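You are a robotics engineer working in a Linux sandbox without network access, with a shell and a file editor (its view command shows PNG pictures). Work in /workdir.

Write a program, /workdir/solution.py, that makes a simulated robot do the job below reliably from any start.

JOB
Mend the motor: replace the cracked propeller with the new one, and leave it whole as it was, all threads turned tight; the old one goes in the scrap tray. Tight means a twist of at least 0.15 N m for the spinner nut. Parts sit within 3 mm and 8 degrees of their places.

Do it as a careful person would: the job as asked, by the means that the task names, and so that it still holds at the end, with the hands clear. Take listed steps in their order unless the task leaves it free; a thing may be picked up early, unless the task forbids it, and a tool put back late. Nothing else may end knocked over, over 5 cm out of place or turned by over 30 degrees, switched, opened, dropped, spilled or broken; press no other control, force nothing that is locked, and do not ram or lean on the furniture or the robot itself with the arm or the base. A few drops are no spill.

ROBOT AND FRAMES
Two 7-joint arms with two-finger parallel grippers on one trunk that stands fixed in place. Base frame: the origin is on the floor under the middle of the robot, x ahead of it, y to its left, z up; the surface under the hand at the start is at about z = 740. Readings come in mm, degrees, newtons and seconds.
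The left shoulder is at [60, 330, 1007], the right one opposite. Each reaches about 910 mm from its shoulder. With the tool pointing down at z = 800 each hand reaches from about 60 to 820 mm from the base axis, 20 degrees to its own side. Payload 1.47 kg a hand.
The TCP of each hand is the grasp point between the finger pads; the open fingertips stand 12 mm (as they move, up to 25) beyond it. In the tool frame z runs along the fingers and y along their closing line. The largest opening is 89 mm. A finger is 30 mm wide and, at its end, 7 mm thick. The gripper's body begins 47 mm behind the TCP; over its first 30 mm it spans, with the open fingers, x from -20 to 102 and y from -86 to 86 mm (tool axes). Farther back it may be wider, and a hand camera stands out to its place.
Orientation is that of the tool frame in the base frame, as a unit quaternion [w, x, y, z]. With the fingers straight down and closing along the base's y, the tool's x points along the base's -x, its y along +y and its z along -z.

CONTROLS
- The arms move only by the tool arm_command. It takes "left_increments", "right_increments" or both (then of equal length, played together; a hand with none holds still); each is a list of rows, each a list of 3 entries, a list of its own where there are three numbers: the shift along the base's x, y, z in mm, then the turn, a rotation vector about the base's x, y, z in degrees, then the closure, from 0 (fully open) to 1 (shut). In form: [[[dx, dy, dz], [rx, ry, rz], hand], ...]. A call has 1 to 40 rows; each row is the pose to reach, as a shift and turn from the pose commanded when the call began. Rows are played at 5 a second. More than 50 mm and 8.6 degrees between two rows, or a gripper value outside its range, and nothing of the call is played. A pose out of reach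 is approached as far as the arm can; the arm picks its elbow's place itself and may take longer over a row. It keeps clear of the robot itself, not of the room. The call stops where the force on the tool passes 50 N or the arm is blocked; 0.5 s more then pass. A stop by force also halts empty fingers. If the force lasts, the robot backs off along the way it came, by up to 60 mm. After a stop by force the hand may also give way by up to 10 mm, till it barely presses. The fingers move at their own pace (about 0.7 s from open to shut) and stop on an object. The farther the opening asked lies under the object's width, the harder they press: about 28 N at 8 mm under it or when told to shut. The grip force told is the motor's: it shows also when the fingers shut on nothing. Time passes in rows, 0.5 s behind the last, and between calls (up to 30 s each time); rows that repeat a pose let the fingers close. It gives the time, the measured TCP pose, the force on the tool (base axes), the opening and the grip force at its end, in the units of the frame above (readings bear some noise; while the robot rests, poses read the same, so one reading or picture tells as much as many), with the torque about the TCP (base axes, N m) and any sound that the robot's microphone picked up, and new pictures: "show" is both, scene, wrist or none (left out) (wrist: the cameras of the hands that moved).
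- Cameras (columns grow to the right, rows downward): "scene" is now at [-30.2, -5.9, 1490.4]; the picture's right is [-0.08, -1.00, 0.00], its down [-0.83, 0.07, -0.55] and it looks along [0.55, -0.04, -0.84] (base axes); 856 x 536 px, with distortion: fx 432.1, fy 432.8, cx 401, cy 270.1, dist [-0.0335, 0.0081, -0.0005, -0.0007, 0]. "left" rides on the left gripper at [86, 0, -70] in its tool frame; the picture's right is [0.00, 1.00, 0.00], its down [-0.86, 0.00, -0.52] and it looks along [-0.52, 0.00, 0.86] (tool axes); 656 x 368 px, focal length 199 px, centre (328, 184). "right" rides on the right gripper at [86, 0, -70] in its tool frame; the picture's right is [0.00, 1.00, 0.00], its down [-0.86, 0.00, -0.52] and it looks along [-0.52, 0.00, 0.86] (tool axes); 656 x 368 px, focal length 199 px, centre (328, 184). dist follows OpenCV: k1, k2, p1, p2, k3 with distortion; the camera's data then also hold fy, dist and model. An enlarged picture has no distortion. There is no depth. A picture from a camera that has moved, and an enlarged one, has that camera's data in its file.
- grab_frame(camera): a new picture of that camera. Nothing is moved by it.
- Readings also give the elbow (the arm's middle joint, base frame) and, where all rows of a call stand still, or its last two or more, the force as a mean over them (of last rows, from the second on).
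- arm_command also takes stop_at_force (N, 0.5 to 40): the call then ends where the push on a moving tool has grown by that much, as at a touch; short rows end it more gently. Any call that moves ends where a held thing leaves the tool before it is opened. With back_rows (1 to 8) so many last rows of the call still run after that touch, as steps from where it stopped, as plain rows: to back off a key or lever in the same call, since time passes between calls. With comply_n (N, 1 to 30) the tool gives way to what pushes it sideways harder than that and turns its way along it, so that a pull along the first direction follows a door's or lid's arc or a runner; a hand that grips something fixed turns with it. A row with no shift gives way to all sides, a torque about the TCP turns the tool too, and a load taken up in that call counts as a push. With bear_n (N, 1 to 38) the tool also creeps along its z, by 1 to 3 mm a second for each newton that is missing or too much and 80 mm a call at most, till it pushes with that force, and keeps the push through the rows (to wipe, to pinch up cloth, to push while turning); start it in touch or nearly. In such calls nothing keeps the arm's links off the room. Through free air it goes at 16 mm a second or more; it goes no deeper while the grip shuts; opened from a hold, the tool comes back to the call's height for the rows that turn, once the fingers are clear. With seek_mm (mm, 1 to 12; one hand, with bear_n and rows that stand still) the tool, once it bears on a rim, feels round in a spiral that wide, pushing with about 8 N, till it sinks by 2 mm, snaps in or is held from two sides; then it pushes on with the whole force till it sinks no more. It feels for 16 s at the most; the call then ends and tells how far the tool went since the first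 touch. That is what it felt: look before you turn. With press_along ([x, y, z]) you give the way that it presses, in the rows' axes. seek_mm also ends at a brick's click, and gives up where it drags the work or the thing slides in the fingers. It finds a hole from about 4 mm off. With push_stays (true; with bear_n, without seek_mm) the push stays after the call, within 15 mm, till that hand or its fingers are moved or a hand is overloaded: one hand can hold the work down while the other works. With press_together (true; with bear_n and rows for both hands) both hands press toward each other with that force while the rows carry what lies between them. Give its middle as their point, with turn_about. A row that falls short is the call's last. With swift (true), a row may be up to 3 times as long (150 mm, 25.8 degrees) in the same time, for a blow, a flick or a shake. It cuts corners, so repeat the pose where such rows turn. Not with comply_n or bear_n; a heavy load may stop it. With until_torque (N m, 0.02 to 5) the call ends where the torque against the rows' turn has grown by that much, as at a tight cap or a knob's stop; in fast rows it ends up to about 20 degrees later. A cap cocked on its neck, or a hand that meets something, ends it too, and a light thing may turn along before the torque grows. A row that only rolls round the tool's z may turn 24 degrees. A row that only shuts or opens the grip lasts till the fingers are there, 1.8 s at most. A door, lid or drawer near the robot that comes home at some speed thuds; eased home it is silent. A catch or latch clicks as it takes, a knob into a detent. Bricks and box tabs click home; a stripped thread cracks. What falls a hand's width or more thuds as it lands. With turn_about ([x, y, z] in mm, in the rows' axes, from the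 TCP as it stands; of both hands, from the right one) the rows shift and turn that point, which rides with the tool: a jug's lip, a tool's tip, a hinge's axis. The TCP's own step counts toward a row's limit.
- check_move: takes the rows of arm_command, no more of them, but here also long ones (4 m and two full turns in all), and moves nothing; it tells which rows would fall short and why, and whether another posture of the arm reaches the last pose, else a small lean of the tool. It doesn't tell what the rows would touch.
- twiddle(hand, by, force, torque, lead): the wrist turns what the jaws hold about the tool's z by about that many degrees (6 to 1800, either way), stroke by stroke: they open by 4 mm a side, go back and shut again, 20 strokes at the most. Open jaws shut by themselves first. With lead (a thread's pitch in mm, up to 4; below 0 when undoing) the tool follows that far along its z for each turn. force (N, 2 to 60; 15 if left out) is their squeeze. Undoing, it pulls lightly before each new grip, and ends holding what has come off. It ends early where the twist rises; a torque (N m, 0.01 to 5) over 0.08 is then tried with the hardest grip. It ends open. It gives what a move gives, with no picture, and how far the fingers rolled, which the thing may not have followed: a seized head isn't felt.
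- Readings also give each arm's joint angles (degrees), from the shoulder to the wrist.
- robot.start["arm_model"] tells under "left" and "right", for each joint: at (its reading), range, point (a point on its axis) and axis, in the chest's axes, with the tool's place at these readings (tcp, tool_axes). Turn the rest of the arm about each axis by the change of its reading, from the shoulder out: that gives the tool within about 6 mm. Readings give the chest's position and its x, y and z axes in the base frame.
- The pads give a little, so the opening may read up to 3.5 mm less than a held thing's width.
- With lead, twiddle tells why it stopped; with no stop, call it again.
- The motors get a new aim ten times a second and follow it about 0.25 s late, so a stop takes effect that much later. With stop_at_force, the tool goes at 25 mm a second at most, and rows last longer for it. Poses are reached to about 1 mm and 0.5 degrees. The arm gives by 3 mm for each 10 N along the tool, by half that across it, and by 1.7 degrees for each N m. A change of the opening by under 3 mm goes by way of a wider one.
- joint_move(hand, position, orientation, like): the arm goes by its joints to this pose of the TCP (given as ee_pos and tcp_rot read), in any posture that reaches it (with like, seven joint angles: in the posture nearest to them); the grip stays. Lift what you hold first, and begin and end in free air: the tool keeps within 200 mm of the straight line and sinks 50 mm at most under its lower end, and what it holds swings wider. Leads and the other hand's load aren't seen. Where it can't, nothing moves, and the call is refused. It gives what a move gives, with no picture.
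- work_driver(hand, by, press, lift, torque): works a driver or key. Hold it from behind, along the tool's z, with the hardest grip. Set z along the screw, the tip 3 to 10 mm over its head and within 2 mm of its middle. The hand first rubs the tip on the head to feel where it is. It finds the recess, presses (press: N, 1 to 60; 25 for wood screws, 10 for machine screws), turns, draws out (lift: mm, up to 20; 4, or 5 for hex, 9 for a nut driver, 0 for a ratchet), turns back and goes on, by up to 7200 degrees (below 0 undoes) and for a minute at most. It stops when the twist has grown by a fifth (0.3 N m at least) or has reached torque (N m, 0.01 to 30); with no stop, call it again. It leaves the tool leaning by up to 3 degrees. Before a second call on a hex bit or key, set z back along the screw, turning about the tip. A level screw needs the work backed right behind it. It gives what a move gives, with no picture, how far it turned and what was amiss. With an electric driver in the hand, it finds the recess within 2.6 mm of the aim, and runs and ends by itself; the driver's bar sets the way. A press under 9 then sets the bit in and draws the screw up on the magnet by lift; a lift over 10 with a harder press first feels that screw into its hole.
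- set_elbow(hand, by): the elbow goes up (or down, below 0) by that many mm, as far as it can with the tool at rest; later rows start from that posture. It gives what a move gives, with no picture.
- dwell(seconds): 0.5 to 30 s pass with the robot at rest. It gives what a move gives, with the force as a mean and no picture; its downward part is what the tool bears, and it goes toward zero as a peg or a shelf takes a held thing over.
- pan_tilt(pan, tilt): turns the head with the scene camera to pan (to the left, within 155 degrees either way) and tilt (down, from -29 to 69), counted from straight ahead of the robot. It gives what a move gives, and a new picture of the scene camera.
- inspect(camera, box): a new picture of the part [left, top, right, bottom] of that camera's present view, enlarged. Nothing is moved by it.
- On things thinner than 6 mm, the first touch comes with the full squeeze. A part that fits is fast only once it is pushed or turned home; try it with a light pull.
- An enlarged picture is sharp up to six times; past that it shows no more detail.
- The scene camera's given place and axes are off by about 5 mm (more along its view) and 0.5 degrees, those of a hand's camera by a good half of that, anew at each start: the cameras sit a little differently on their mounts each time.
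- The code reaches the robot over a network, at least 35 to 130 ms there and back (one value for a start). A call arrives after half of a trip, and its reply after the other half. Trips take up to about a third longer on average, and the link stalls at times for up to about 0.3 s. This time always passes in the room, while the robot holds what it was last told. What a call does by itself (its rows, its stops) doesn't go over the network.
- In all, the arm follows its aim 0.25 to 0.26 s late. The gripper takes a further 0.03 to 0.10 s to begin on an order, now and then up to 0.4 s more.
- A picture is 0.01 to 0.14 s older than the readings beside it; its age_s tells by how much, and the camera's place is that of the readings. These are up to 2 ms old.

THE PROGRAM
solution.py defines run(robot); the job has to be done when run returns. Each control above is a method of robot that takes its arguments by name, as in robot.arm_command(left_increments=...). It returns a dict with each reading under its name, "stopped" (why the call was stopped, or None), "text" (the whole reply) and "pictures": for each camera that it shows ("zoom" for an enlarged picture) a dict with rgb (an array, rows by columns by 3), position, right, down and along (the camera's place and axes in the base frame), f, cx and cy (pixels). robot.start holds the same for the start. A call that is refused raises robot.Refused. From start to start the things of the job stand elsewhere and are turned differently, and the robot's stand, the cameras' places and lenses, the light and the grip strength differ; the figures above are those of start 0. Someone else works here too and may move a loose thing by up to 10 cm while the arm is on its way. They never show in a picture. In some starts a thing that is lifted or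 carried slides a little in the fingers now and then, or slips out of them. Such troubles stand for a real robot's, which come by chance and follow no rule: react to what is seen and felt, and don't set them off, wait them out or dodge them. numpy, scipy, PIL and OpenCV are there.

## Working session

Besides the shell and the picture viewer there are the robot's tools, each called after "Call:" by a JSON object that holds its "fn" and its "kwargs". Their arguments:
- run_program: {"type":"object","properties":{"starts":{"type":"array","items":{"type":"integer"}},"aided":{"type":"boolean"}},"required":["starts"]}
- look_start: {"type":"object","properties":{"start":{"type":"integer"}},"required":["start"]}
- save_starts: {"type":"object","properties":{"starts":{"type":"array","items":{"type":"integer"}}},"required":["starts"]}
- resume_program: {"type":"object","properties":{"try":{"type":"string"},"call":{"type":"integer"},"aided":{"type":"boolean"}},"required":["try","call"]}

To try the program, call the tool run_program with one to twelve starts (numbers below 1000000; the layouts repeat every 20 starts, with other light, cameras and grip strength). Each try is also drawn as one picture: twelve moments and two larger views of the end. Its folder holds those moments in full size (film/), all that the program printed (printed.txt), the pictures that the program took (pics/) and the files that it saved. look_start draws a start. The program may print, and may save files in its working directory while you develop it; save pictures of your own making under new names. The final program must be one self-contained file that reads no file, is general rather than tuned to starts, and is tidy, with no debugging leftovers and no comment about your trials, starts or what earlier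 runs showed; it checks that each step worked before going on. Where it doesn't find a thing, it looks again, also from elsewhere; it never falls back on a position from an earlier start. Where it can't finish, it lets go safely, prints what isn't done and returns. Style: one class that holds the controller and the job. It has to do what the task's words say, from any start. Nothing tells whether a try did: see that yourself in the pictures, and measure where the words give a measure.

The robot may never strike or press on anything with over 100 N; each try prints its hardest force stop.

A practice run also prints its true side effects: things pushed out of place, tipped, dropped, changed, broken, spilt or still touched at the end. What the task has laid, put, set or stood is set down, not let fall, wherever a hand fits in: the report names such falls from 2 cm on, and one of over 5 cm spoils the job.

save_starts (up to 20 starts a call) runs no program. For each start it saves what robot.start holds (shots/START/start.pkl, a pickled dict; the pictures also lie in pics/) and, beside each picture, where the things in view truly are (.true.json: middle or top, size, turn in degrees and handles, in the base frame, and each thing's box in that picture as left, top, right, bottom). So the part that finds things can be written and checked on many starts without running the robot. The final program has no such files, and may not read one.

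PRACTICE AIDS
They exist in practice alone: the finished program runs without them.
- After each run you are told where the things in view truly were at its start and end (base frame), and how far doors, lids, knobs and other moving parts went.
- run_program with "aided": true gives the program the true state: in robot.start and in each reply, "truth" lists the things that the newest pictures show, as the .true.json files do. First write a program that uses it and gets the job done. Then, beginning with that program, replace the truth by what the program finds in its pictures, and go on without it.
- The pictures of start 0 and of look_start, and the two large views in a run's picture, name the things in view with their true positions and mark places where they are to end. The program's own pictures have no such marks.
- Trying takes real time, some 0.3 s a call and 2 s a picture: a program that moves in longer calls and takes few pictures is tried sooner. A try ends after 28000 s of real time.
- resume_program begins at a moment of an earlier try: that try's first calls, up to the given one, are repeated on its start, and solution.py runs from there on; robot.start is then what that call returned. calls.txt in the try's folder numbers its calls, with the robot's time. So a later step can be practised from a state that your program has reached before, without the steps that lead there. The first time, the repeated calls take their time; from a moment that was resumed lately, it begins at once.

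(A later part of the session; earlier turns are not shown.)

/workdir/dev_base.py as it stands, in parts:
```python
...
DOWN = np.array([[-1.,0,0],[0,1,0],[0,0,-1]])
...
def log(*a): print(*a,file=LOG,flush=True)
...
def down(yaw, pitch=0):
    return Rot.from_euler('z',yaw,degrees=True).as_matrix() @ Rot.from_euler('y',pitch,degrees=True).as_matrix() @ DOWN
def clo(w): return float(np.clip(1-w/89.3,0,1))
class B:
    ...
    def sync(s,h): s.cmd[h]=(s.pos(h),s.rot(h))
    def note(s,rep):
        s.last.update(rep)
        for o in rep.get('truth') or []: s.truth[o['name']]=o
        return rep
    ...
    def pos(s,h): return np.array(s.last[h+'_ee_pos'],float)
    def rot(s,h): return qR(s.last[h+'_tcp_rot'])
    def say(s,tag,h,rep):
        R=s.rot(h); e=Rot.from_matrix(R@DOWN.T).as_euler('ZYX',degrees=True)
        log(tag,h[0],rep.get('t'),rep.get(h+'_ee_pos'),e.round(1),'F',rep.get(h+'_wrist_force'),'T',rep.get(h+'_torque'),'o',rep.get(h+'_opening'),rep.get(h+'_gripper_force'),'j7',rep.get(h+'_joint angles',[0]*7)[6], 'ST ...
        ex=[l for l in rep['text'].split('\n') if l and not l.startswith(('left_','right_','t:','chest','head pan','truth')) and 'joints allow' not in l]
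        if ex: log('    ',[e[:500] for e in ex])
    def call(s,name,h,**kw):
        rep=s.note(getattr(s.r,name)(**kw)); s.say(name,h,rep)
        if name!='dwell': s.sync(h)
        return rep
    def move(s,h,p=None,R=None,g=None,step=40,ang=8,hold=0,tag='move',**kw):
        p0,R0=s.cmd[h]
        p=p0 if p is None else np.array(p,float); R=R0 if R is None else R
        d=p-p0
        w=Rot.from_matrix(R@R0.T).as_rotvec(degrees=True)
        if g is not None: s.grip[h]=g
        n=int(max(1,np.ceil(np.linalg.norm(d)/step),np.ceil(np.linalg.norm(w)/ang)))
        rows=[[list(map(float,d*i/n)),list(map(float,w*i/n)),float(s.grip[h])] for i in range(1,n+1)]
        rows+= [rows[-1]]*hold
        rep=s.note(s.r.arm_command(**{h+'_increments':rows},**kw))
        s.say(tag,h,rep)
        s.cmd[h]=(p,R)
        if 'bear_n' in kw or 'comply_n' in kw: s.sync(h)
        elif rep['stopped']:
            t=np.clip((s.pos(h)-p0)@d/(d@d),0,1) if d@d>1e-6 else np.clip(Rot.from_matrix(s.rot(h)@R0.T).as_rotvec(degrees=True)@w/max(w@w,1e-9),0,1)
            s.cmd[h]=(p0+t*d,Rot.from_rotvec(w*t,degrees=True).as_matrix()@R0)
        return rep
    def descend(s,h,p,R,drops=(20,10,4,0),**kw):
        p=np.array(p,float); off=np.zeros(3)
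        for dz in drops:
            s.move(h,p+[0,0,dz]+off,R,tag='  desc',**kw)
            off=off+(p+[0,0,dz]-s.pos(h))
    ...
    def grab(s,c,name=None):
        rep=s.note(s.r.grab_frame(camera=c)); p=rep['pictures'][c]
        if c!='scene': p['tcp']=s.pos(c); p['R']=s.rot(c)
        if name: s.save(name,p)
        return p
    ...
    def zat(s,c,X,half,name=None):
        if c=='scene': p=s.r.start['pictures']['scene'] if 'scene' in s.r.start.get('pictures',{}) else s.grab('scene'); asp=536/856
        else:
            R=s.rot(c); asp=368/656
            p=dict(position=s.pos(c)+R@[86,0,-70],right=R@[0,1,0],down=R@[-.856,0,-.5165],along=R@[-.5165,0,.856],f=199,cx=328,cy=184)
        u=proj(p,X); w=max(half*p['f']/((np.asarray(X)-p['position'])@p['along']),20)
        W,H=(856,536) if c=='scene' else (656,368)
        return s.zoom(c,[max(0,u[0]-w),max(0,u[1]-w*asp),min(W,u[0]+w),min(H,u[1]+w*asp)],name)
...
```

```bash
cd /workdir; cat > exp10.py <<'EOF'
def run(robot):
    b=B(robot)
    T=b.truth
    A=np.array(T['spinner nut']['centre'][:2]+[0.])
    pts=[np.array(T[n]['centre'][:2]) for n in('spinner nut','new propeller','scrap tray')]
    h=min(('left','right'),key=lambda h:max(np.linalg.norm(p-[60,330 if h=='left' else -330]) for p in pts))
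    s=1 if h=='left' else -1; o='right' if h=='left' else 'left'
    Y=90*s
    cnt=[0]
    def keep(name,p):
        cnt[0]+=1
        q=dict(p); q['png']=cv2.imencode('.png',q.pop('rgb')[:,:,::-1])[1]
        q['truth']={o['name']:o for o in b.last.get('truth') or []}; q['hand']=h; q['tcp']=b.pos(h); q['R']=b.rot(h); q['opening']=b.last[h+'_opening']
        pickle.dump(q,open('d%03d_%s.pkl'%(cnt[0],name),'wb'))
    def yaw(): return Rot.from_matrix(b.rot(h)@DOWN.T).as_euler('ZYX',degrees=True)[0]
    cur=[0.]
    def go(p,y,step=30,**kw):
        while abs(y-cur[0])>150:
            cur[0]+=np.sign(y-cur[0])*100; b.move(h,None,down(cur[0]))
        cur[0]=y
        return b.move(h,p,down(y),step=step,hold=kw.pop('hold',2),**kw)
    def held(n,tag,pic=True):
        keep(tag+'_hand',b.zat(h,b.pos(h)+b.rot(h)@[0,0,15],45 if n!='spinner nut' else 40))
        t=b.truth[n]; d=b.rot(h).T@(np.array(t['centre'])-b.pos(h))
        log('HELD',tag,n,d.round(1),'dyaw',round((t['yaw']-yaw()+90)%180-90,1),'tilt',t['tilt'],'open',b.last[h+'_opening'],b.last[h+'_gripper_force'], t['centre'])
        if b.last[h+'_opening']<(22 if n=='spinner nut' else 17) or np.linalg.norm(d)>45:
            log('LOST',n); b.call('dwell',h,seconds=2); keep('lost',b.grab(h)); b.move(h,b.pos(h)+[0,0,100]); keep('lost',b.grab(h)); keep('lost_scene',b.grab('scene')); log('LOST at',b.truth[n]); raise StopIteration
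        return np.array(t['centre'])-b.pos(h)
    def fine(P,y,n=4):
        P=np.array(P,float); go(P,y,step=12)
        for k in range(n):
            e=b.pos(h)-P
            if np.linalg.norm(e[:2])<0.6 and abs(e[2])<0.7: break
            b.move(h,b.cmd[h][0]-0.7*e,hold=1,tag='  fine')
    def unwrap(y): return y+360*round((150*s-y)/360)
    try:
        b.move(o,[280,-s*560,1100],down(-s*45))
        go([330,s*430,1100],s*45)
        keep('scene',b.grab('scene'))
        go(A+[0,0,980],Y)
        C=A+[0,12,748]
        for dy,pitch,d,off in [(0,0,255,0),(0,25,240,0),(-55,0,260,20),(0,-15,290,0),(90,0,260,28),(180,0,255,0)]:
            R=down(Y+s*dy,pitch); a=np.radians(31.1-off)
            cam=C-d*(R@[-np.sin(a),0,np.cos(a)]); P=cam-R@[86,0,-70]
            log('view',P.round(), 'tip',(P+R@[0,0,12]).round())
            P[2]=max(P[2],875)
            b.move(h,P,R,hold=3); cur[0]=Y+s*dy
            keep('cal',b.zat(h,C,125))
        go(A+[0,0,900],Y,g=1)
        fine(A+[0,0,872],Y)
        b.move(h,b.cmd[h][0]-[0,0,20],step=1,stop_at_force=3,tag='TOUCH top')
        go(A+[0,0,880],Y)
        y0=170 if s<0 else 20
        y0=-200 if s<0 else 30
        go(A+[0,0,880],y0,g=clo(42))
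        fine(A+[0,0,833.5],y0)
        for k in range(6):
            rep=b.call('twiddle',h,hand=h,by=-900,lead=-1.0,force=25,torque=0.5)
            cur[0]=unwrap(yaw())
            if b.last[h+'_gripper_force']>5: break
            b.grip[h]=clo(38); fine(A+[0,0,b.pos(h)[2]],y0)
        b.grip[h]=1
        N='spinner nut'
        held(N,'nut0')
        b.move(h,b.cmd[h][0]+[0,0,15],step=5,hold=1); held(N,'nut1')
        # free spot
        b.grab('scene')
        def clear(p):
            d=[]
            for n,t in T.items():
                if 'centre' not in t or n in(N,): continue
                a=np.radians(t['yaw']); u=np.array([np.cos(a),np.sin(a)]); q=p-t['centre'][:2]
                sz=t['size'][:2]
                d.append(np.linalg.norm(np.maximum([abs(q@u)-sz[0]/2,abs(q@[-u[1],u[0]])-sz[1]/2],0)))
            return min(d)
        c=[A[:2]+[dx,dy] for dx in(-120,-90,-60,0) for dy in range(-100,260,20) if A[0]+dx>=310]
        S=max(c,key=lambda p:min(clear(p),75)-0.05*np.linalg.norm(p-A[:2]))
        log('spot',S,clear(S))
        go([*S,b.cmd[h][0][2]],Y,step=15); held(N,'nut2')
        go([*S,780],Y,step=15); held(N,'nut3')
        b.move(h,[*S,755],step=1.5,stop_at_force=3,tag='TOUCH table'); held(N,'nut4')
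        b.move(h,g=clo(45),hold=4)
        go([*S,870],Y); keep('nut_table',b.zat(h,[*S,755],70)); log('nut set',T[N])
        # old propeller
        N='cracked propeller'
        go(A+[0,0,870],Y,g=clo(34)); keep('old_on',b.zat(h,A+[0,0,800],150))
        fine(A+[0,0,821],Y); b.move(h,g=1,hold=4); held(N,'old0')
        b.move(h,b.cmd[h][0]+[0,0,32],step=4,hold=1); held(N,'old1'); keep('old_full',b.grab(h))
        t=T['scrap tray']; ty=t['yaw']+90; ty=ty+180*round((Y+s*10-ty)/180)
        go(t['centre'][:2]+[853],ty,step=20); held(N,'old2'); keep('tray',b.grab(h))
        t=T['scrap tray']; ty=t['yaw']+90; ty=ty+180*round((Y+s*10-ty)/180)
        go(t['centre'][:2]+[853],ty,step=20)
        go(t['centre'][:2]+[785],ty,step=20); held(N,'old3')
        b.move(h,b.cmd[h][0]-[0,0,25],step=1.5,stop_at_force=3,tag='TOUCH tray')
        b.move(h,g=clo(34),hold=4)
        go(t['centre'][:2]+[880],ty); keep('tray_done',b.grab(h)); log('old set',T[N])
        # new propeller
        N='new propeller'
        go([330,s*430,1050],s*45); keep('scene',b.grab('scene'))
        for k in range(3):
            t=dict(T[N]); py=t['yaw']+180*round((Y+s*10-t['yaw'])/180)
            go(t['centre'][:2]+[950],py,g=clo(30)); go(t['centre'][:2]+[860],py); keep('new_full',b.grab(h))
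            if np.linalg.norm(np.subtract(T[N]['centre'],t['centre']))<3: break
            log('MOVED',t['centre'],T[N]['centre'])
        keep('new_zoom',b.zat(h,t['centre'],170))
        go(t['centre'][:2]+[800],py); keep('new_near',b.zat(h,t['centre'],40))
        b.move(h,t['centre'][:2]+[772],step=4,stop_at_force=6,tag='approach')
        fine(t['centre'][:2]+[766.7],py); b.move(h,g=1,hold=4); held(N,'new0')
        go(t['centre'][:2]+[855],py,step=15); held(N,'new1')
        go(A+[0,0,855],Y,step=20); d=held(N,'new2')
        fine(A+[-d[0],-d[1],843],Y); d=held(N,'new3'); keep('new_held_full',b.grab(h)); keep('new_held_mid',b.zat(h,b.pos(h)+b.rot(h)@[30,0,20],150)); keep('new_held_scene',b.zat('scene',A+[0,0,810],130))
        fine(A+[-d[0],-d[1],840],Y)
        b.move(h,b.cmd[h][0]-[0,0,25],step=1.5,stop_at_force=4,tag='INSERT'); held(N,'new4')
        if b.pos(h)[2]>826:
            b.move(h,hold=3,bear_n=8,seek_mm=4,tag='SEEK'); held(N,'new5')
        b.move(h,g=clo(34),hold=4)
        go(A+[0,0,880],Y); keep('new_on',b.zat(h,A+[0,0,800],150)); log('new set',T[N])
        # nut
        N='spinner nut'
        for k in range(3):
            t=dict(T[N]); go(t['centre'][:2]+[880],Y,g=clo(45)); keep('nut_full',b.grab(h))
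            if np.linalg.norm(np.subtract(T[N]['centre'],t['centre']))<3: break
            log('MOVED',t['centre'],T[N]['centre'])
        y1=-40 if s<0 else 200
        go(t['centre'][:2]+[820],y1); keep('nut_near',b.zat(h,t['centre'],60))
        fine(t['centre'][:2]+[767.5],y1); b.move(h,g=1,hold=4); held(N,'nut5')
        go(t['centre'][:2]+[858],y1,step=15); held(N,'nut6')
        go(A+[0,0,858],y1,step=15); d=held(N,'nut7')
        fine(A+[-d[0],-d[1],850],y1); d=held(N,'nut8'); keep('nut_held_scene',b.zat('scene',A+[0,0,820],60))
        b.move(h,b.cmd[h][0]-[0,0,18],step=1,stop_at_force=4,tag='NUT ON'); held(N,'nut9')
        if T[N]['centre'][2]>829.5:
            b.move(h,hold=3,bear_n=8,seek_mm=4,tag='SEEK'); held(N,'nut10')
        for k in range(5):
            rep=b.call('twiddle',h,hand=h,by=1080,lead=1.0,force=20,torque=0.22)
            cur[0]=unwrap(yaw()); b.grip[h]=clo(38)
            if rep['stopped']: break
            fine(A+[0,0,b.pos(h)[2]],y1)
        go(A+[0,0,890],cur[0]); go(A+[0,0,890],Y,g=1); fine(A+[0,0,872],Y)
        b.move(h,b.cmd[h][0]-[0,0,20],step=1,stop_at_force=3,tag='TOUCH top')
        go(A+[0,0,900],Y,g=0); keep('end',b.zat(h,A+[0,0,800],150))
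        go([330,s*430,1050],s*45); keep('end_scene',b.zat('scene',A+[0,0,800],130))
        log('END',[(n,T[n]['centre'],T[n]['yaw'],T[n]['tilt']) for n in('spinner nut','new propeller','cracked propeller')])
    except StopIteration: pass
    log('leaflets',[o for o in b.last.get('truth') or [] if 'leaf' in o['name']], T.get('leaflet'))
EOF
cat dev_base.py exp10.py > solution.py
```

```text
(no output)
```

Call:
{"fn": "run_program", "kwargs": {"starts": [7,13], "aided": true}}

```text
start 7: the program ran to its end; ended at 244 s after 69 calls; force stops 0; side effects: th nut is still touched; picture: runs/011_start7/film.png
truly, at the start (base frame, mm): new propeller middle [483.0, -37.0, 746.0], turned -86.0 degrees; spinner nut middle [415.0, -20.0, 822.0], turned -90.0 degrees; cracked propeller middle [415.0, -20.0, 800.0], turned -90.0 degrees; scrap top [385.0, -195.0, 744.0], turned -90.0 degrees; scrap tray middle [385.0, -195.0, 752.0], turned -90.0 degrees; leaflet middle [623.0, -70.0, 873.0], turned -91.0 degrees; plywood rib middle [430.0, -359.0, 763.0], turned -90.0 degrees; plywood rib middle [430.0, -385.0, 763.0], turned -90.0 degrees; gear cover middle [470.0, 335.0, 751.0], turned -90.0 degrees; end rib middle [430.0, -411.0, 763.0], turned -90.0 degrees; servo wheel middle [385.0, 350.0, 745.0], turned -90.0 degrees; plywood rib middle [430.0, -437.0, 763.0], turned -90.0 degrees
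truly, at the end (base frame, mm): new propeller middle [483.0, -37.0, 746.0], turned -86.0 degrees; spinner nut middle [426.0, -23.0, 1059.0], turned 16.0 degrees; cracked propeller middle [415.0, -20.0, 800.0], turned -90.0 degrees; scrap top [385.0, -195.0, 744.0], turned -90.0 degrees; leaflet middle [623.0, -70.0, 873.0], turned -91.0 degrees; scrap tray middle [385.0, -195.0, 752.0], turned -90.0 degrees; servo wheel middle [385.0, 350.0, 745.0], turned -90.0 degrees; plywood rib middle [430.0, -359.0, 763.0], turned -90.0 degrees

start 13: the program ran to its end; ended at 52 s after 38 calls; force stops 0; side effects: none; picture: runs/011_start13/film.png
truly, at the start (base frame, mm): new propeller middle [440.0, -163.0, 746.0], turned 177.0 degrees; spinner nut middle [415.0, -70.0, 822.0], turned -90.0 degrees; cracked propeller middle [415.0, -70.0, 800.0], turned -90.0 degrees; scrap top [385.0, -245.0, 744.0], turned -90.0 degrees; plywood rib middle [430.0, -435.0, 763.0], turned -90.0 degrees; end rib middle [430.0, -461.0, 763.0], turned -90.0 degrees; plywood rib middle [430.0, -409.0, 763.0], turned -90.0 degrees; plywood rib middle [430.0, -487.0, 763.0], turned -90.0 degrees; plywood rib middle [430.0, -513.0, 763.0], turned -90.0 degrees; plywood rib middle [430.0, -539.0, 763.0], turned -90.0 degrees; end rib middle [430.0, -565.0, 763.0], turned -90.0 degrees; plywood rib middle [430.0, -591.0, 763.0], turned -90.0 degrees; leaflet middle [666.0, -92.0, 873.0], turned -89.0 degrees; scrap tray middle [385.0, -245.0, 752.0], turned -90.0 degrees; gear cover middle [470.0, 285.0, 751.0], turned -90.0 degrees; servo wheel middle [385.0, 300.0, 745.0], turned -90.0 degrees
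truly, at the end (base frame, mm): new propeller middle [440.0, -163.0, 746.0], turned 177.0 degrees; spinner nut middle [415.0, -70.0, 822.0], turned -90.0 degrees; cracked propeller middle [415.0, -70.0, 800.0], turned -90.0 degrees; scrap top [385.0, -245.0, 744.0], turned -90.0 degrees; scrap tray middle [385.0, -245.0, 752.0], turned -90.0 degrees; leaflet middle [666.0, -92.0, 873.0], turned -89.0 degrees; plywood rib middle [430.0, -409.0, 763.0], turned -90.0 degrees; plywood rib middle [430.0, -435.0, 763.0], turned -90.0 degrees; end rib middle [430.0, -461.0, 763.0], turned -90.0 degrees; plywood rib middle [430.0, -487.0, 763.0], turned -90.0 degrees
```

```bash
cd /workdir; for r in $(ls -d runs/* | tail -2); do echo $r; grep -E "HELD|LOST|MOVED|TOUCH|INSERT|SEEK|NUT ON|twiddle|rolled|END|spot|leaflets|out of reach|approach" $r/log.txt | sed 's/ F .* o / o /' | cut -c1-210; done
```

```text
runs/011_start13
     ["right hand out of reach, approached as far as the arm can: row 7 (row 7: the arm would meet the robot's body; short by 23.0 mm and 3.0 degrees)"]
     ["right hand out of reach, approached as far as the arm can: row 1 (row 1: the arm would meet the robot's body; short by 35.0 mm and 0.0 degrees)"]
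     ["right hand out of reach, approached as far as the arm can: row 8 (row 8: the arm would meet the robot's body; short by 19.0 mm and 8.0 degrees)"]
     ["right hand out of reach, approached as far as the arm can: row 1 (row 1: the arm would meet the robot's body; short by 11.0 mm and 7.0 degrees)"]
     ["right hand out of reach, approached as far as the arm can: row 1 (row 1: the arm would meet the robot's body; short by 8.0 mm and 7.0 degrees)"]
TOUCH top r 33.4 [415.5, -70.3, 862.1] [120.9 -11.6  -6. ] o 0.1 19.5 j7 39.6 STOP
     ["right hand out of reach, approached as far as the arm can: row 3 (row 3: the arm would meet the robot's body; short by 34.0 mm and 0.0 degrees)"]
     ["right hand out of reach, approached as far as the arm can: row 1 (row 1: the arm would meet the robot's body; short by 28.0 mm and 0.0 degrees)"]
     ["right hand out of reach, approached as far as the arm can: row 1 (row 1: the arm would meet the robot's body; short by 28.0 mm and 0.0 degrees)"]
     ["right hand out of reach, approached as far as the arm can: row 1 (row 1: the arm would meet the robot's body; short by 29.0 mm and 0.0 degrees)"]
twiddle r 47.3 [388.7, -141.7, 928.4] [ 10.9 -11.5  -6.1] o 0.0 22.6 j7 144.3 STOP
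     ['fingers rolled: 0.0', 'strokes: 0', 'stopped: the jaws are shut, and hold nothing']
HELD nut0 spinner nut [-17.3  76.9 104.6] dyaw 79.1 tilt 0 open 0.0 22.6 [415.0, -70.0, 822.0]
LOST spinner nut
LOST at {'name': 'spinner nut', 'centre': [415.0, -70.0, 822.0], 'size': [26.0, 26.0, 31.0], 'yaw': -90.0, 'tilt': 0, 'foot_top_z': [806.0, 837.0]}
leaflets [{'name': 'leaflet', 'centre': [666.0, -92.0, 873.0], 'size': [420.0, 193.0, 265.0], 'yaw': -89.0, 'tilt': 0, 'foot_top_z': [740.0, 1005.0]}] {'name': 'leaflet', 'centre': [666.0, -92.0, 873.0], 'size'
runs/011_start7
TOUCH top r 39.4 [415.9, -19.9, 861.4] [-89.8  -0.1  -0.1] o 0.0 21.6 j7 -49.6 STOP
twiddle r 114.8 [415.0, -19.7, 836.1] [-20.    0.1  -0.8] o 38.3 0.2 j7 -112.4 
     ['fingers rolled: -900.0', 'strokes: 6']
twiddle r 186.2 [414.9, -19.9, 839.9] [-20.    0.2  -0.4] o 38.3 0.1 j7 -105.8 
     ['fingers rolled: -900.0', 'strokes: 6']
twiddle r 218.2 [414.7, -20.5, 845.1] [60.3 -0.3 -0.2] o 25.2 27.2 j7 -172.4 STOP
     ['fingers rolled: -440.0', 'strokes: 3', 'stopped: it has come off its thread and is still held']
HELD nut0 spinner nut [-0.5  0.  13.1] dyaw -70.3 tilt 0 open 25.2 27.2 [415.0, -20.0, 832.0]
HELD nut1 spinner nut [ 0.1 -0.5 13.1] dyaw -70.3 tilt 0 open 25.2 26.8 [415.0, -21.0, 848.0]
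spot [325. -20.] 79.5
     ['right hand out of reach, approached as far as the arm can: row 4 (row 4: joint 7 at its end (1 is at the shoulder); short by 0.0 mm and 5.0 degrees)']
     ['right hand out of reach, approached as far as the arm can: row 1 (row 1: joint 7 at its end (1 is at the shoulder); short by 6.0 mm and 7.0 degrees)']
HELD nut2 spinner nut [-0.5 -0.5 13. ] dyaw -70.4 tilt 0 open 25.2 26.8 [415.0, -20.0, 848.0]
     ['right hand out of reach, approached as far as the arm can: row 3 (row 3: joint 7 at its end (1 is at the shoulder); short by 12.0 mm and 1.0 degrees)']
HELD nut3 spinner nut [ 0.2 -0.  12.2] dyaw -69.9 tilt 0 open 25.2 26.4 [415.0, -20.0, 828.0]
TOUCH table r 224.8 [414.9, -20.1, 838.4] [85.9 -0.4 -0.4] o 25.2 26.7 j7 -175.2 STOP
HELD nut4 spinner nut [-0.  -0.  10.4] dyaw -68.9 tilt 0 open 25.2 26.7 [415.0, -20.0, 828.0]
     ['right hand out of reach, approached as far as the arm can: row 1 (row 1: joint 7 at its end (1 is at the shoulder); short by 18.0 mm and 0.0 degrees)']
     ['right hand out of reach, approached as far as the arm can: row 2 (row 2: joint 7 at its end (1 is at the shoulder); short by 6.0 mm and 0.0 degrees)']
HELD old0 cracked propeller [-0.   0.2 22.2] dyaw 4.6 tilt 0 open 25.4 26.8 [415.0, -20.0, 800.0]
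HELD old1 cracked propeller [ 0.1 -0.5 54.3] dyaw 4.8 tilt 0 open 25.4 27.3 [415.0, -20.0, 800.0]
LOST cracked propeller
LOST at {'name': 'cracked propeller', 'centre': [415.0, -20.0, 800.0], 'size': [176.0, 21.0, 12.0], 'yaw': -90.0, 'tilt': 0, 'foot_top_z': [794.0, 806.0]}
leaflets [{'name': 'leaflet', 'centre': [623.0, -70.0, 873.0], 'size': [420.0, 193.0, 265.0], 'yaw': -91.0, 'tilt': 0, 'foot_top_z': [740.0, 1005.0]}] {'name': 'leaflet', 'centre': [623.0, -70.0, 873.0], 'size'
```

```bash
cd /workdir; head -24 runs/011_start13/log.txt | sed 's/ F .* o / o /' | cut -c1-150
```

```text
move l 3.4 [277.1, 560.5, 1099.5] [45.  -0.   0.1] o 88.8 0.0 j7 -162.5 
move r 5.5 [329.6, -430.1, 1100.6] [-45.    0.1   0.1] o 88.8 0.1 j7 168.3 
move r 7.7 [370.3, -257.2, 1042.3] [-66.6  -0.3  -0.2] o 88.8 0.1 j7 175.5 
     ["right hand out of reach, approached as far as the arm can: row 7 (row 7: the arm would meet the robot's body; short by 23.0 mm and 3.0 degrees)
view [415. -12. 896.] tip [415. -12. 884.]
move r 8.4 [370.1, -257.1, 1042.6] [-66.6  -0.1  -0.1] o 88.8 0.0 j7 175.5 
     ["right hand out of reach, approached as far as the arm can: row 1 (row 1: the arm would meet the robot's body; short by 35.0 mm and 0.0 degrees)
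view [415. -81. 887.] tip [415. -76. 876.]
move r 10.5 [370.1, -326.3, 1033.2] [-64.3  22.7  10.6] o 88.8 0.1 j7 163.9 
view [444. -79. 933.] tip [444. -79. 921.]
move r 13.4 [400.8, -324.2, 1079.1] [-11.7   0.3  -0.1] o 88.8 0.0 j7 125.0 
view [415.  50. 904.] tip [415.  47. 892.]
move r 15.7 [374.6, -213.8, 1052.8] [-58.4 -11.7  -5.9] o 88.8 0.0 j7 175.2 
     ["right hand out of reach, approached as far as the arm can: row 8 (row 8: the arm would meet the robot's body; short by 19.0 mm and 8.0 degrees)
view [343. -58. 938.] tip [343. -58. 926.]
move r 16.5 [374.7, -214.5, 1052.7] [-58.9 -11.6  -5.9] o 88.8 0.0 j7 175.5 
     ["right hand out of reach, approached as far as the arm can: row 1 (row 1: the arm would meet the robot's body; short by 11.0 mm and 7.0 degrees)
view [ 415. -104.  896.] tip [ 415. -104.  884.]
move r 17.4 [374.7, -214.4, 1052.6] [-58.9 -11.6  -5.9] o 88.8 0.0 j7 175.5 
     ["right hand out of reach, approached as far as the arm can: row 1 (row 1: the arm would meet the robot's body; short by 8.0 mm and 7.0 degrees)"
move r 20.7 [374.5, -214.9, 1053.6] [ 41.1 -11.7  -6. ] o 88.8 0.1 j7 88.8 
move r 23.9 [375.3, -180.7, 1057.0] [120.9 -11.7  -6. ] o 0.1 19.7 j7 17.1 
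move r 25.6 [375.1, -180.9, 1029.1] [120.9 -11.6  -6. ] o 0.1 19.1 j7 16.7 
  fine r 27.2 [402.7, -104.3, 918.8] [120.9 -11.7  -5.9] o 0.1 19.7 j7 33.9 
```

View /workdir/runs/011_start13/film.png

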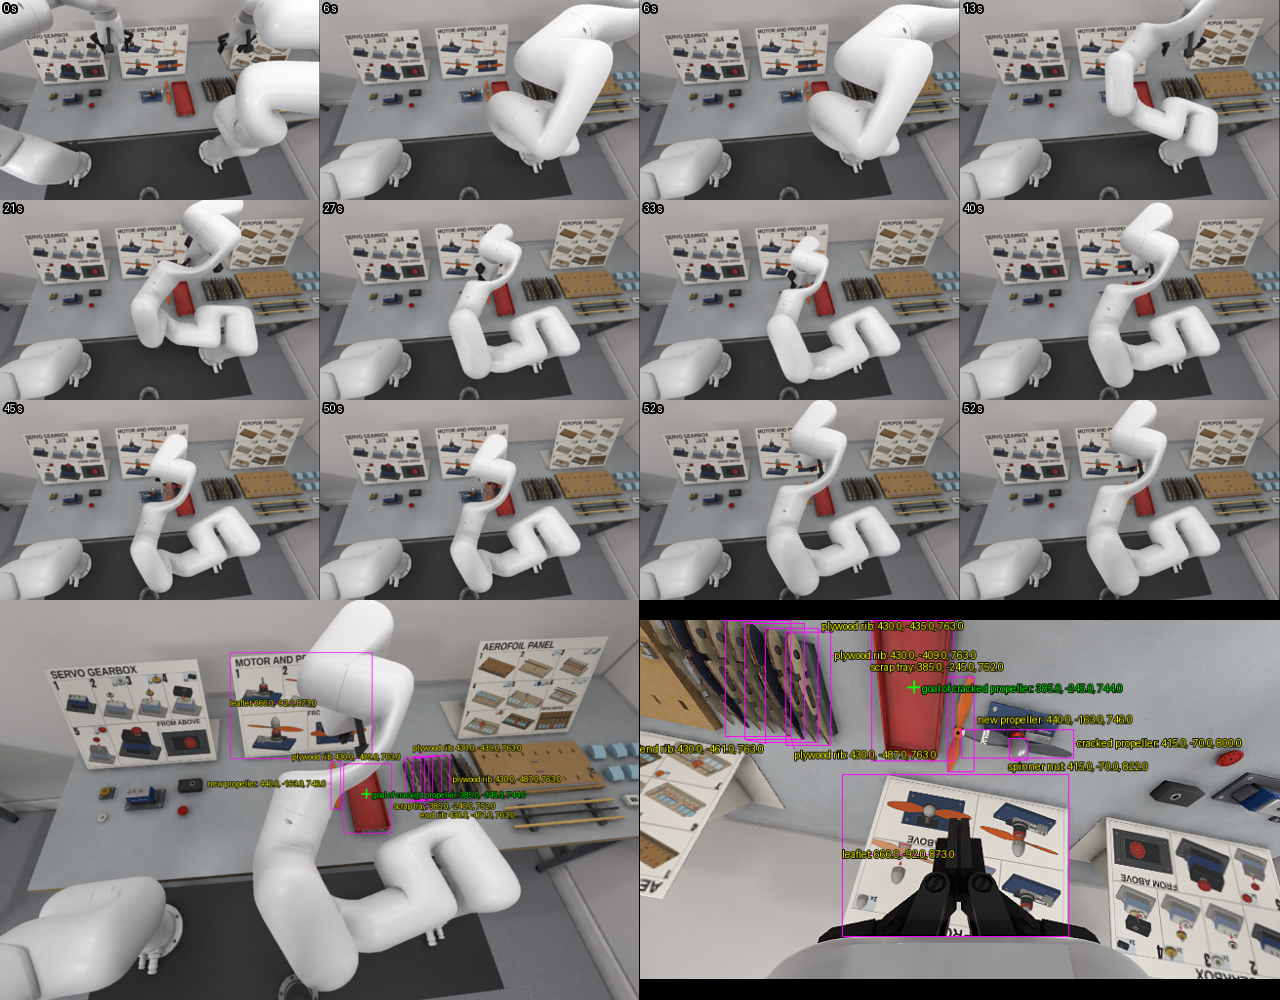

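```bash
cd /workdir; cat > kin.py <<'EOF'
import numpy as np, pickle
from scipy.spatial.transform import Rotation as Rot
from scipy.optimize import least_squares
DOWN = np.array([[-1.,0,0],[0,1,0],[0,0,-1]])
def down(yaw): return Rot.from_euler('z',yaw,degrees=True).as_matrix()@DOWN
def fk(m,q,chest=np.array([0,0,1006.8])):
    R=np.eye(3); t=np.zeros(3); pts=[]
    for a,p,ax,v in zip(m['at'],m['point'],m['axis'],q):
        p=np.array(p); pts.append(R@p+t+chest)
        Ri=Rot.from_rotvec(np.array(ax)/np.linalg.norm(ax)*np.radians(v-a)).as_matrix()
        t=t+R@(p-Ri@p); R=R@Ri
    return R@m['tcp']+t+chest, R@np.array(m['tool_axes']).T, np.array(pts)
def ik(m,P,R,q0,w=0.02):
    def f(q):
        p,r,_=fk(m,q)
        return np.r_[p-P,Rot.from_matrix(r@R.T).as_rotvec(degrees=True)*5,w*(q-q0)]
    rg=np.array(m['range'])
    return least_squares(f,np.clip(q0,rg[:,0]+1,rg[:,1]-1),bounds=(rg[:,0],rg[:,1])).x
if __name__=='__main__':
    for s in range(20):
        d=pickle.load(open(f'shots/{s}/start.pkl','rb'))
        print(s,np.round(d['left_joint angles']).astype(int),np.round(d['right_joint angles']).astype(int),np.round(d['right_elbow']),d['head pan, tilt'],d['chest position'])
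    d=pickle.load(open('shots/0/start.pkl','rb'))
    for h,s in(('left',1),('right',-1)):
        m=d['arm_model'][h]
        for P,y in [([450,0,900],90*s),([330,430*s,1100],90*s),([280,560*s,1100],90*s),([300,520*s,1050],60*s)]:
            q0=np.array(m['at']); q0[6]=-70
            q=ik(m,np.array(P),down(y),q0); print(h,P,y,q.round(),fk(m,q)[2][3].round())
EOF
python3 kin.py
```

```text
0 [  39  -18  -15  124   -5   74 -154] [  64  -30  -25  120  -12   88 -138] [  35. -436. 1283.] [-4.7, 56.8] [-0.1, 0.3, 1006.8]
1 [  62  -12  -32  114   -7   76 -148] [-60 -26  46 116  18  83 160] [  44. -230. 1287.] [-15.5, 57.0] [-0.1, -0.0, 1007.1]
2 [  83  -47  -44  120  -31   97 -134] [  30   -6    0  113    0   73 -150] [  79. -320. 1303.] [0.9, 58.1] [0.1, -0.0, 1006.9]
3 [  82  -18  -48  113  -14   80 -142] [  76  -39  -44  125  -26   86 -139] [  58. -488. 1257.] [-10.8, 54.8] [0.0, 0.0, 1007.0]
4 [  60  -21  -21  113   -7   87 -139] [  75  -41  -39  116  -25   98 -140] [  51. -494. 1252.] [-8.5, 54.2] [-0.1, -0.0, 1007.1]
5 [  61  -24  -22  115   -9   87 -139] [  78  -34  -44  119  -23   87 -139] [  69. -466. 1271.] [-10.4, 59.8] [-0.0, 0.1, 1007.1]
6 [  38  -20  -16  128   -6   71 -155] [  82  -31  -48  122  -23   81 -138] [  79. -456. 1277.] [0.8, 54.5] [-0.1, 0.0, 1006.9]
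7 [  38  -14    0  112    0   82 -142] [  64  -31  -25  118  -12   90 -138] [  33. -437. 1284.] [-7.8, 60.1] [0.1, -0.0, 1007.0]
8 [  51  -14  -23  115   -6   78 -150] [  77  -16  -45  116  -11   76 -144] [  85. -380. 1298.] [-1.5, 56.5] [0.2, -0.2, 1006.9]
9 [  25    3   11  105   -1   72 -144] [-66 -15  42 111  10  80 153] [  74. -280. 1300.] [-21.3, 55.3] [0.2, -0.0, 1006.9]
10 [  74  -16  -44  120  -11   72 -145] [  85  -24  -50  114  -18   82 -140] [  92. -421. 1291.] [-2.6, 60.3] [-0.0, 0.1, 1006.9]
11 [-55 -34  41 123  22  85 159] [  27   -2    5  107    0   75 -148] [  97. -310. 1302.] [6.9, 55.4] [0.0, -0.3, 1006.8]
12 [  28   -5    2  109    0   77 -150] [  77  -38  -43  118  -24   91 -139] [  61. -482. 1263.] [1.7, 61.4] [-0.0, 0.1, 1007.2]
13 [  24    0    6  102    0   78 -151] [-77 -20  54 117  17  75 151] [  87. -250. 1293.] [-4.9, 60.9] [0.1, -0.1, 1006.8]
14 [  34  -10    6  110    1   80 -140] [  61  -36  -41  125  -23   84 -152] [  22. -469. 1266.] [-4.5, 55.8] [0.1, 0.0, 1007.0]
15 [  33  -12    4  104    1   88 -142] [  76  -44  -39  117  -26   99 -139] [  50. -507. 1243.] [-2.4, 61.7] [0.0, 0.0, 1007.0]
16 [  51  -30  -16  120   -8   89 -143] [  11    6   22  101   -2   74 -147] [ 134. -295. 1292.] [1.5, 62.3] [0.0, 0.1, 1007.0]
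17 [  62  -11  -32  114   -6   75 -148] [  81  -31  -47  120  -23   83 -139] [  79. -457. 1276.] [-11.7, 56.2] [-0.1, 0.1, 1006.9]
18 [  40  -12  -13  120   -3   71 -152] [  82  -28  -48  116  -21   84 -139] [  84. -444. 1281.] [6.2, 60.5] [-0.0, -0.0, 1006.9]
19 [  39  -16  -14  116   -4   80 -154] [  55  -20  -17  111   -6   88 -141] [  43. -384. 1301.] [-0.4, 54.5] [0.1, 0.1, 1007.0]
left [450, 0, 900] 90 [ 48.  12.  -8. 114.   2.  54. -51.] [ 140.  253. 1283.]
left [330, 430, 1100] 90 [ 24. -43. -27. 126. -18.  94. -88.] [ -84.  419. 1252.]
left [280, 560, 1100] 90 [  17.  -46.  -39.  121.  -27.   96. -106.] [-103.  413. 1241.]
left [300, 520, 1050] 60 [  23.  -51.  -40.  132.  -30.   91. -126.] [-111.  441. 1223.]
right [450, 0, 900] -90 [ 61.  13. -23. 114.   6.  55. -54.] [ 131. -241. 1282.]
right [330, -430, 1100] -90 [ 42. -51. -35. 125. -27.  99. -77.] [ -70. -488. 1223.]
right [280, -560, 1100] -90 [ 34. -57. -43. 120. -37. 105. -94.] [-106. -486. 1198.]
right [300, -520, 1050] -60 [  40.  -64.  -45.  130.  -40.  101. -113.] [-103. -518. 1171.]
```

```bash
cd /workdir; sed -n 22,50p runs/011_start7/log.txt | sed 's/ F .* o / o /' | cut -c1-150
```

```text
move r 40.5 [414.6, -20.2, 880.0] [-89.8  -0.1  -0.1] o 0.0 21.9 j7 -49.3 
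move r 44.3 [415.0, -20.4, 879.9] [ 1.601e+02 -2.000e-01 -1.000e-01] o 41.8 0.0 j7 59.8 
move r 46.1 [414.7, -20.5, 832.8] [160.2  -0.2   0. ] o 41.8 0.2 j7 59.1 
  fine r 47.0 [414.6, -19.3, 834.0] [ 1.602e+02 -2.000e-01 -1.000e-01] o 41.8 0.1 j7 59.2 
  fine r 48.0 [415.6, -20.4, 834.0] [ 1.602e+02 -2.000e-01 -1.000e-01] o 41.8 0.0 j7 59.0 
  fine r 49.0 [415.4, -20.5, 832.7] [ 1.602e+02 -2.000e-01 -1.000e-01] o 41.8 0.0 j7 59.0 
  fine r 50.0 [414.9, -19.3, 833.9] [ 1.602e+02 -1.000e-01 -1.000e-01] o 41.8 0.1 j7 59.2 
twiddle r 114.8 [415.0, -19.7, 836.1] [-20.    0.1  -0.8] o 38.3 0.2 j7 -112.4 
     ['fingers rolled: -900.0', 'strokes: 6']
move r 118.0 [415.3, -19.4, 836.3] [-120.3   -0.2    0. ] o 38.3 0.1 j7 -15.2 
move r 120.9 [415.0, -19.4, 835.8] [1.601e+02 0.000e+00 1.000e-01] o 38.3 0.1 j7 62.8 
  fine r 121.9 [414.7, -20.1, 836.1] [1.601e+02 0.000e+00 1.000e-01] o 38.3 0.0 j7 62.7 
twiddle r 186.2 [414.9, -19.9, 839.9] [-20.    0.2  -0.4] o 38.3 0.1 j7 -105.8 
     ['fingers rolled: -900.0', 'strokes: 6']
move r 189.3 [414.7, -19.8, 839.6] [-120.     0.     0.2] o 38.3 0.1 j7 -11.0 
move r 192.3 [414.3, -20.3, 840.0] [ 1.603e+02 -1.000e-01  0.000e+00] o 38.3 0.0 j7 65.7 
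  fine r 193.3 [415.4, -20.4, 839.1] [ 1.604e+02 -1.000e-01  0.000e+00] o 38.3 0.1 j7 65.6 
  fine r 194.3 [415.2, -19.6, 840.8] [ 1.604e+02 -1.000e-01  0.000e+00] o 38.3 0.0 j7 65.7 
  fine r 195.2 [415.1, -19.6, 839.4] [ 1.604e+02 -1.000e-01  0.000e+00] o 38.3 0.1 j7 65.7 
twiddle r 218.2 [414.7, -20.5, 845.1] [60.3 -0.3 -0.2] o 25.2 27.2 j7 -172.4 STOP
     ['fingers rolled: -440.0', 'strokes: 3', 'stopped: it has come off its thread and is still held']
HELD nut0 spinner nut [-0.5  0.  13.1] dyaw -70.3 tilt 0 open 25.2 27.2 [415.0, -20.0, 832.0]
move r 219.7 [414.6, -20.7, 861.1] [60.3 -0.2 -0.1] o 25.2 26.8 j7 -170.3 
HELD nut1 spinner nut [ 0.1 -0.5 13.1] dyaw -70.3 tilt 0 open 25.2 26.8 [415.0, -21.0, 848.0]
spot [325. -20.] 79.5
move r 221.3 [414.9, -20.4, 860.8] [85.9 -0.1 -0.2] o 25.2 27.0 j7 -175.4 
     ['right hand out of reach, approached as far as the arm can: row 4 (row 4: joint 7 at its end (1 is at the shoulder); short by 0.0 mm and 5.0 deg
move r 222.1 [414.4, -20.5, 861.0] [86.4 -0.1 -0.2] o 25.2 26.8 j7 -175.4 
     ['right hand out of reach, approached as far as the arm can: row 1 (row 1: joint 7 at its end (1 is at the shoulder); short by 6.0 mm and 7.0 deg
```

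```bash
cd /workdir; python3 - <<'EOF'
s=open('dev_base.py').read()
a=s.index("    def move(s,h"); e=s.index("    def descend(s,h")
s=s[:a]+'''    def heading(s,h,R=None):
        R=s.rot(h) if R is None else R
        sg=1 if h=='left' else -1
        M=R@DOWN.T; y=np.degrees(np.arctan2(M[1,0]-M[0,1],M[0,0]+M[1,1]))
        p=s.pos(h); az=-sg*np.degrees(np.arctan2(p[1]-330*sg,p[0]-60))
        g=sg*(s.last[h+'_joint angles'][6]-az+180)
        y+=360*round((g-y)/360)
        tilt=Rot.from_matrix(Rot.from_euler('z',-y,degrees=True).as_matrix()@M).as_rotvec(degrees=True)
        return y,tilt
    def move(s,h,p=None,yaw=None,pitch=0,g=None,step=40,ang=8,hold=0,tag='move',**kw):
        p0,R0=s.cmd[h]
        y0,t0=s.heading(h,R0)
        p=p0 if p is None else np.array(p,float)
        y1,t1=(y0,t0) if yaw is None else (yaw,np.array([0,pitch,0.]))
        if g is not None: s.grip[h]=g
        n=int(max(1,np.ceil(np.linalg.norm(p-p0)/step),np.ceil(np.hypot(y1-y0,np.linalg.norm(t1-t0))/ang)))
        poses=[(p0+(p-p0)*u,Rot.from_euler('z',y0+(y1-y0)*u,degrees=True).as_matrix()@Rot.from_rotvec(t0+(t1-t0)*u,degrees=True).as_matrix()@DOWN) for u in np.arange(1,n+1)/n]
        poses+=[poses[-1]]*hold
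        per=40 if abs(y1-y0)<150 else 20
        for k in range(0,len(poses),per):
            pa,Ra=s.cmd[h]
            rows=[[(q-pa).tolist(),Rot.from_matrix(R@Ra.T).as_rotvec(degrees=True).tolist(),float(s.grip[h])] for q,R in poses[k:k+per]]
            rep=s.note(s.r.arm_command(**{h+'_increments':rows},**kw))
            s.say(tag,h,rep)
            q,R=poses[k:k+per][-1]
            if rep['stopped'] or 'bear_n' in kw or 'out of reach' in rep['text']:
                s.sync(h); break
            s.cmd[h]=(q,R)
        else:
            if hold:
                w=Rot.from_matrix(s.rot(h)@R.T).as_rotvec()
                s.cmd[h]=(q+0.6*(s.pos(h)-q),Rot.from_rotvec(0.4*w).as_matrix()@R)
        return rep
    def posture(s,h,p,yaw):
        sg=1 if h=='left' else -1
        az=-sg*np.degrees(np.arctan2(p[1]-330*sg,p[0]-60))
        q=Rot.from_matrix(down(yaw)).as_quat()
        rep=s.call('joint_move',h,hand=h,position=[float(x) for x in p],orientation=[q[3],q[0],q[1],q[2]],like=[az,-10,0,110,0,85,sg*yaw+az-180])
        log('joints',rep[h+'_joint angles'],rep[h+'_elbow'])
'''+s[e:]
s=s.replace("    def descend(s,h","    def _descend(s,h")
open('dev_base.py','w').write(s)
s=open('exp10.py').read()
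a=s.index("    cur=[0.]"); e=s.index("    def held(")
s=s[:a]+'''    cur=[0.]
    def go(p,y,step=30,**kw): return b.move(h,p,y,step=step,hold=kw.pop('hold',2),**kw)
'''+s[e:]
s=s.replace("b.move(h,b.cmd[h][0]-0.7*e,hold=1,tag='  fine')","b.move(h,P,y,hold=1,tag='  fine')")
s=s.replace("""        b.move(o,[280,-s*560,1100],down(-s*45))
        go([330,s*430,1100],s*45)
""","""        for k,sg in((o,-s),(h,s)):
            b.move(k,b.pos(k)*[1,1,0]+[0,0,1110]); b.posture(k,[330,sg*580,1110],sg*130)
""")
s=s.replace("b.move(h,P,R,hold=3)","b.move(h,P,Y+s*dy,pitch,hold=3)").replace("R=down(Y+s*dy,pitch)","R=down(Y+s*dy)@Rot.from_euler('y',pitch,degrees=True).as_matrix()")
s=s.replace("go([330,s*430,1050],s*45)","go(b.pos(h)*[1,1,0]+[0,0,1000],b.heading(h)[0]); go([330,s*500,1080],s*120)")
s=s.replace("y0=-200 if s<0 else 30","y0=-200 if s<0 else 30").replace("go(A+[0,0,890],cur[0])","go(A+[0,0,890],b.heading(h)[0])")
s=s.replace("        N='spinner nut'\n        held(N,'nut0')","        N='spinner nut'; log('joints',b.last[h+'_joint angles'])\n        held(N,'nut0')")
s=s.replace("    except StopIteration: pass","    except StopIteration: pass\n    log('joints',b.last[h+'_joint angles'])")
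s=s.replace("    log('leaflets',[o for o in b.last.get('truth') or [] if 'leaf' in o['name']], T.get('leaflet'))\n","")
open('exp10.py','w').write(s)
EOF
cat dev_base.py exp10.py > solution.py; cat > summ.sh <<'EOF'
#!/bin/bash
for r in $(ls -dt /workdir/runs/* | head -$1 | sort); do echo $r; grep -E "${2:-HELD|LOST|MOVED|TOUCH|INSERT|SEEK|NUT ON|rolled|END|^joints|out of reach}" $r/log.txt | sed 's/ F .* o / o /; s/spinner nut//; s/cracked propeller//; s/new propeller//' | cut -c1-170; done
EOF
chmod +x summ.sh
```

```text
(no output)
```

Call:
{"fn": "run_program", "kwargs": {"starts": [7,13], "aided": true}}

```text
start 7: the program ran to its end; ended at 244 s after 63 calls; force stops 0; side effects: none; picture: runs/012_start7/film.png
truly, at the start (base frame, mm): new propeller middle [483.0, -37.0, 746.0], turned -86.0 degrees; spinner nut middle [415.0, -20.0, 822.0], turned -90.0 degrees; cracked propeller middle [415.0, -20.0, 800.0], turned -90.0 degrees; scrap top [385.0, -195.0, 744.0], turned -90.0 degrees; scrap tray middle [385.0, -195.0, 752.0], turned -90.0 degrees; leaflet middle [623.0, -70.0, 873.0], turned -91.0 degrees; plywood rib middle [430.0, -359.0, 763.0], turned -90.0 degrees; plywood rib middle [430.0, -385.0, 763.0], turned -90.0 degrees; gear cover middle [470.0, 335.0, 751.0], turned -90.0 degrees; end rib middle [430.0, -411.0, 763.0], turned -90.0 degrees; servo wheel middle [385.0, 350.0, 745.0], turned -90.0 degrees; plywood rib middle [430.0, -437.0, 763.0], turned -90.0 degrees
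truly, at the end (base frame, mm): new propeller middle [483.0, -37.0, 746.0], turned -86.0 degrees; spinner nut middle [325.0, -20.0, 755.0], turned -160.0 degrees; cracked propeller middle [415.0, -20.0, 800.0], turned -91.0 degrees; scrap top [385.0, -195.0, 744.0], turned -90.0 degrees; leaflet middle [623.0, -70.0, 873.0], turned -91.0 degrees; scrap tray middle [385.0, -195.0, 752.0], turned -90.0 degrees; plywood rib middle [430.0, -359.0, 763.0], turned -90.0 degrees; gear cover middle [470.0, 335.0, 751.0], turned -90.0 degrees; plywood rib middle [430.0, -385.0, 763.0], turned -90.0 degrees; servo wheel middle [385.0, 350.0, 745.0], turned -90.0 degrees; end rib middle [430.0, -411.0, 763.0], turned -90.0 degrees; leaflet middle [664.0, 470.0, 873.0], turned -90.0 degrees

start 13: the program ran to its end; ended at 463 s after 126 calls; force stops 0; side effects: none; picture: runs/012_start13/film.png
truly, at the start (base frame, mm): new propeller middle [440.0, -163.0, 746.0], turned 177.0 degrees; spinner nut middle [415.0, -70.0, 822.0], turned -90.0 degrees; cracked propeller middle [415.0, -70.0, 800.0], turned -90.0 degrees; scrap top [385.0, -245.0, 744.0], turned -90.0 degrees; plywood rib middle [430.0, -435.0, 763.0], turned -90.0 degrees; end rib middle [430.0, -461.0, 763.0], turned -90.0 degrees; plywood rib middle [430.0, -409.0, 763.0], turned -90.0 degrees; plywood rib middle [430.0, -487.0, 763.0], turned -90.0 degrees; plywood rib middle [430.0, -513.0, 763.0], turned -90.0 degrees; plywood rib middle [430.0, -539.0, 763.0], turned -90.0 degrees; end rib middle [430.0, -565.0, 763.0], turned -90.0 degrees; plywood rib middle [430.0, -591.0, 763.0], turned -90.0 degrees; leaflet middle [666.0, -92.0, 873.0], turned -89.0 degrees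; scrap tray middle [385.0, -245.0, 752.0], turned -90.0 degrees; gear cover middle [470.0, 285.0, 751.0], turned -90.0 degrees; servo wheel middle [385.0, 300.0, 745.0], turned -90.0 degrees
truly, at the end (base frame, mm): new propeller middle [415.0, -70.0, 800.0], turned -96.0 degrees; spinner nut middle [415.0, -70.0, 822.0], turned -152.0 degrees; cracked propeller middle [386.0, -245.0, 750.0], turned -177.0 degrees; scrap top [385.0, -245.0, 744.0], turned -90.0 degrees; plywood rib middle [430.0, -513.0, 763.0], turned -90.0 degrees; plywood rib middle [430.0, -487.0, 763.0], turned -90.0 degrees; plywood rib middle [430.0, -539.0, 763.0], turned -90.0 degrees; end rib middle [430.0, -461.0, 763.0], turned -90.0 degrees; end rib middle [430.0, -565.0, 763.0], turned -90.0 degrees; plywood rib middle [430.0, -435.0, 763.0], turned -90.0 degrees; plywood rib middle [430.0, -591.0, 763.0], turned -90.0 degrees; plywood rib middle [430.0, -409.0, 763.0], turned -90.0 degrees; scrap tray middle [385.0, -245.0, 752.0], turned -90.0 degrees
```

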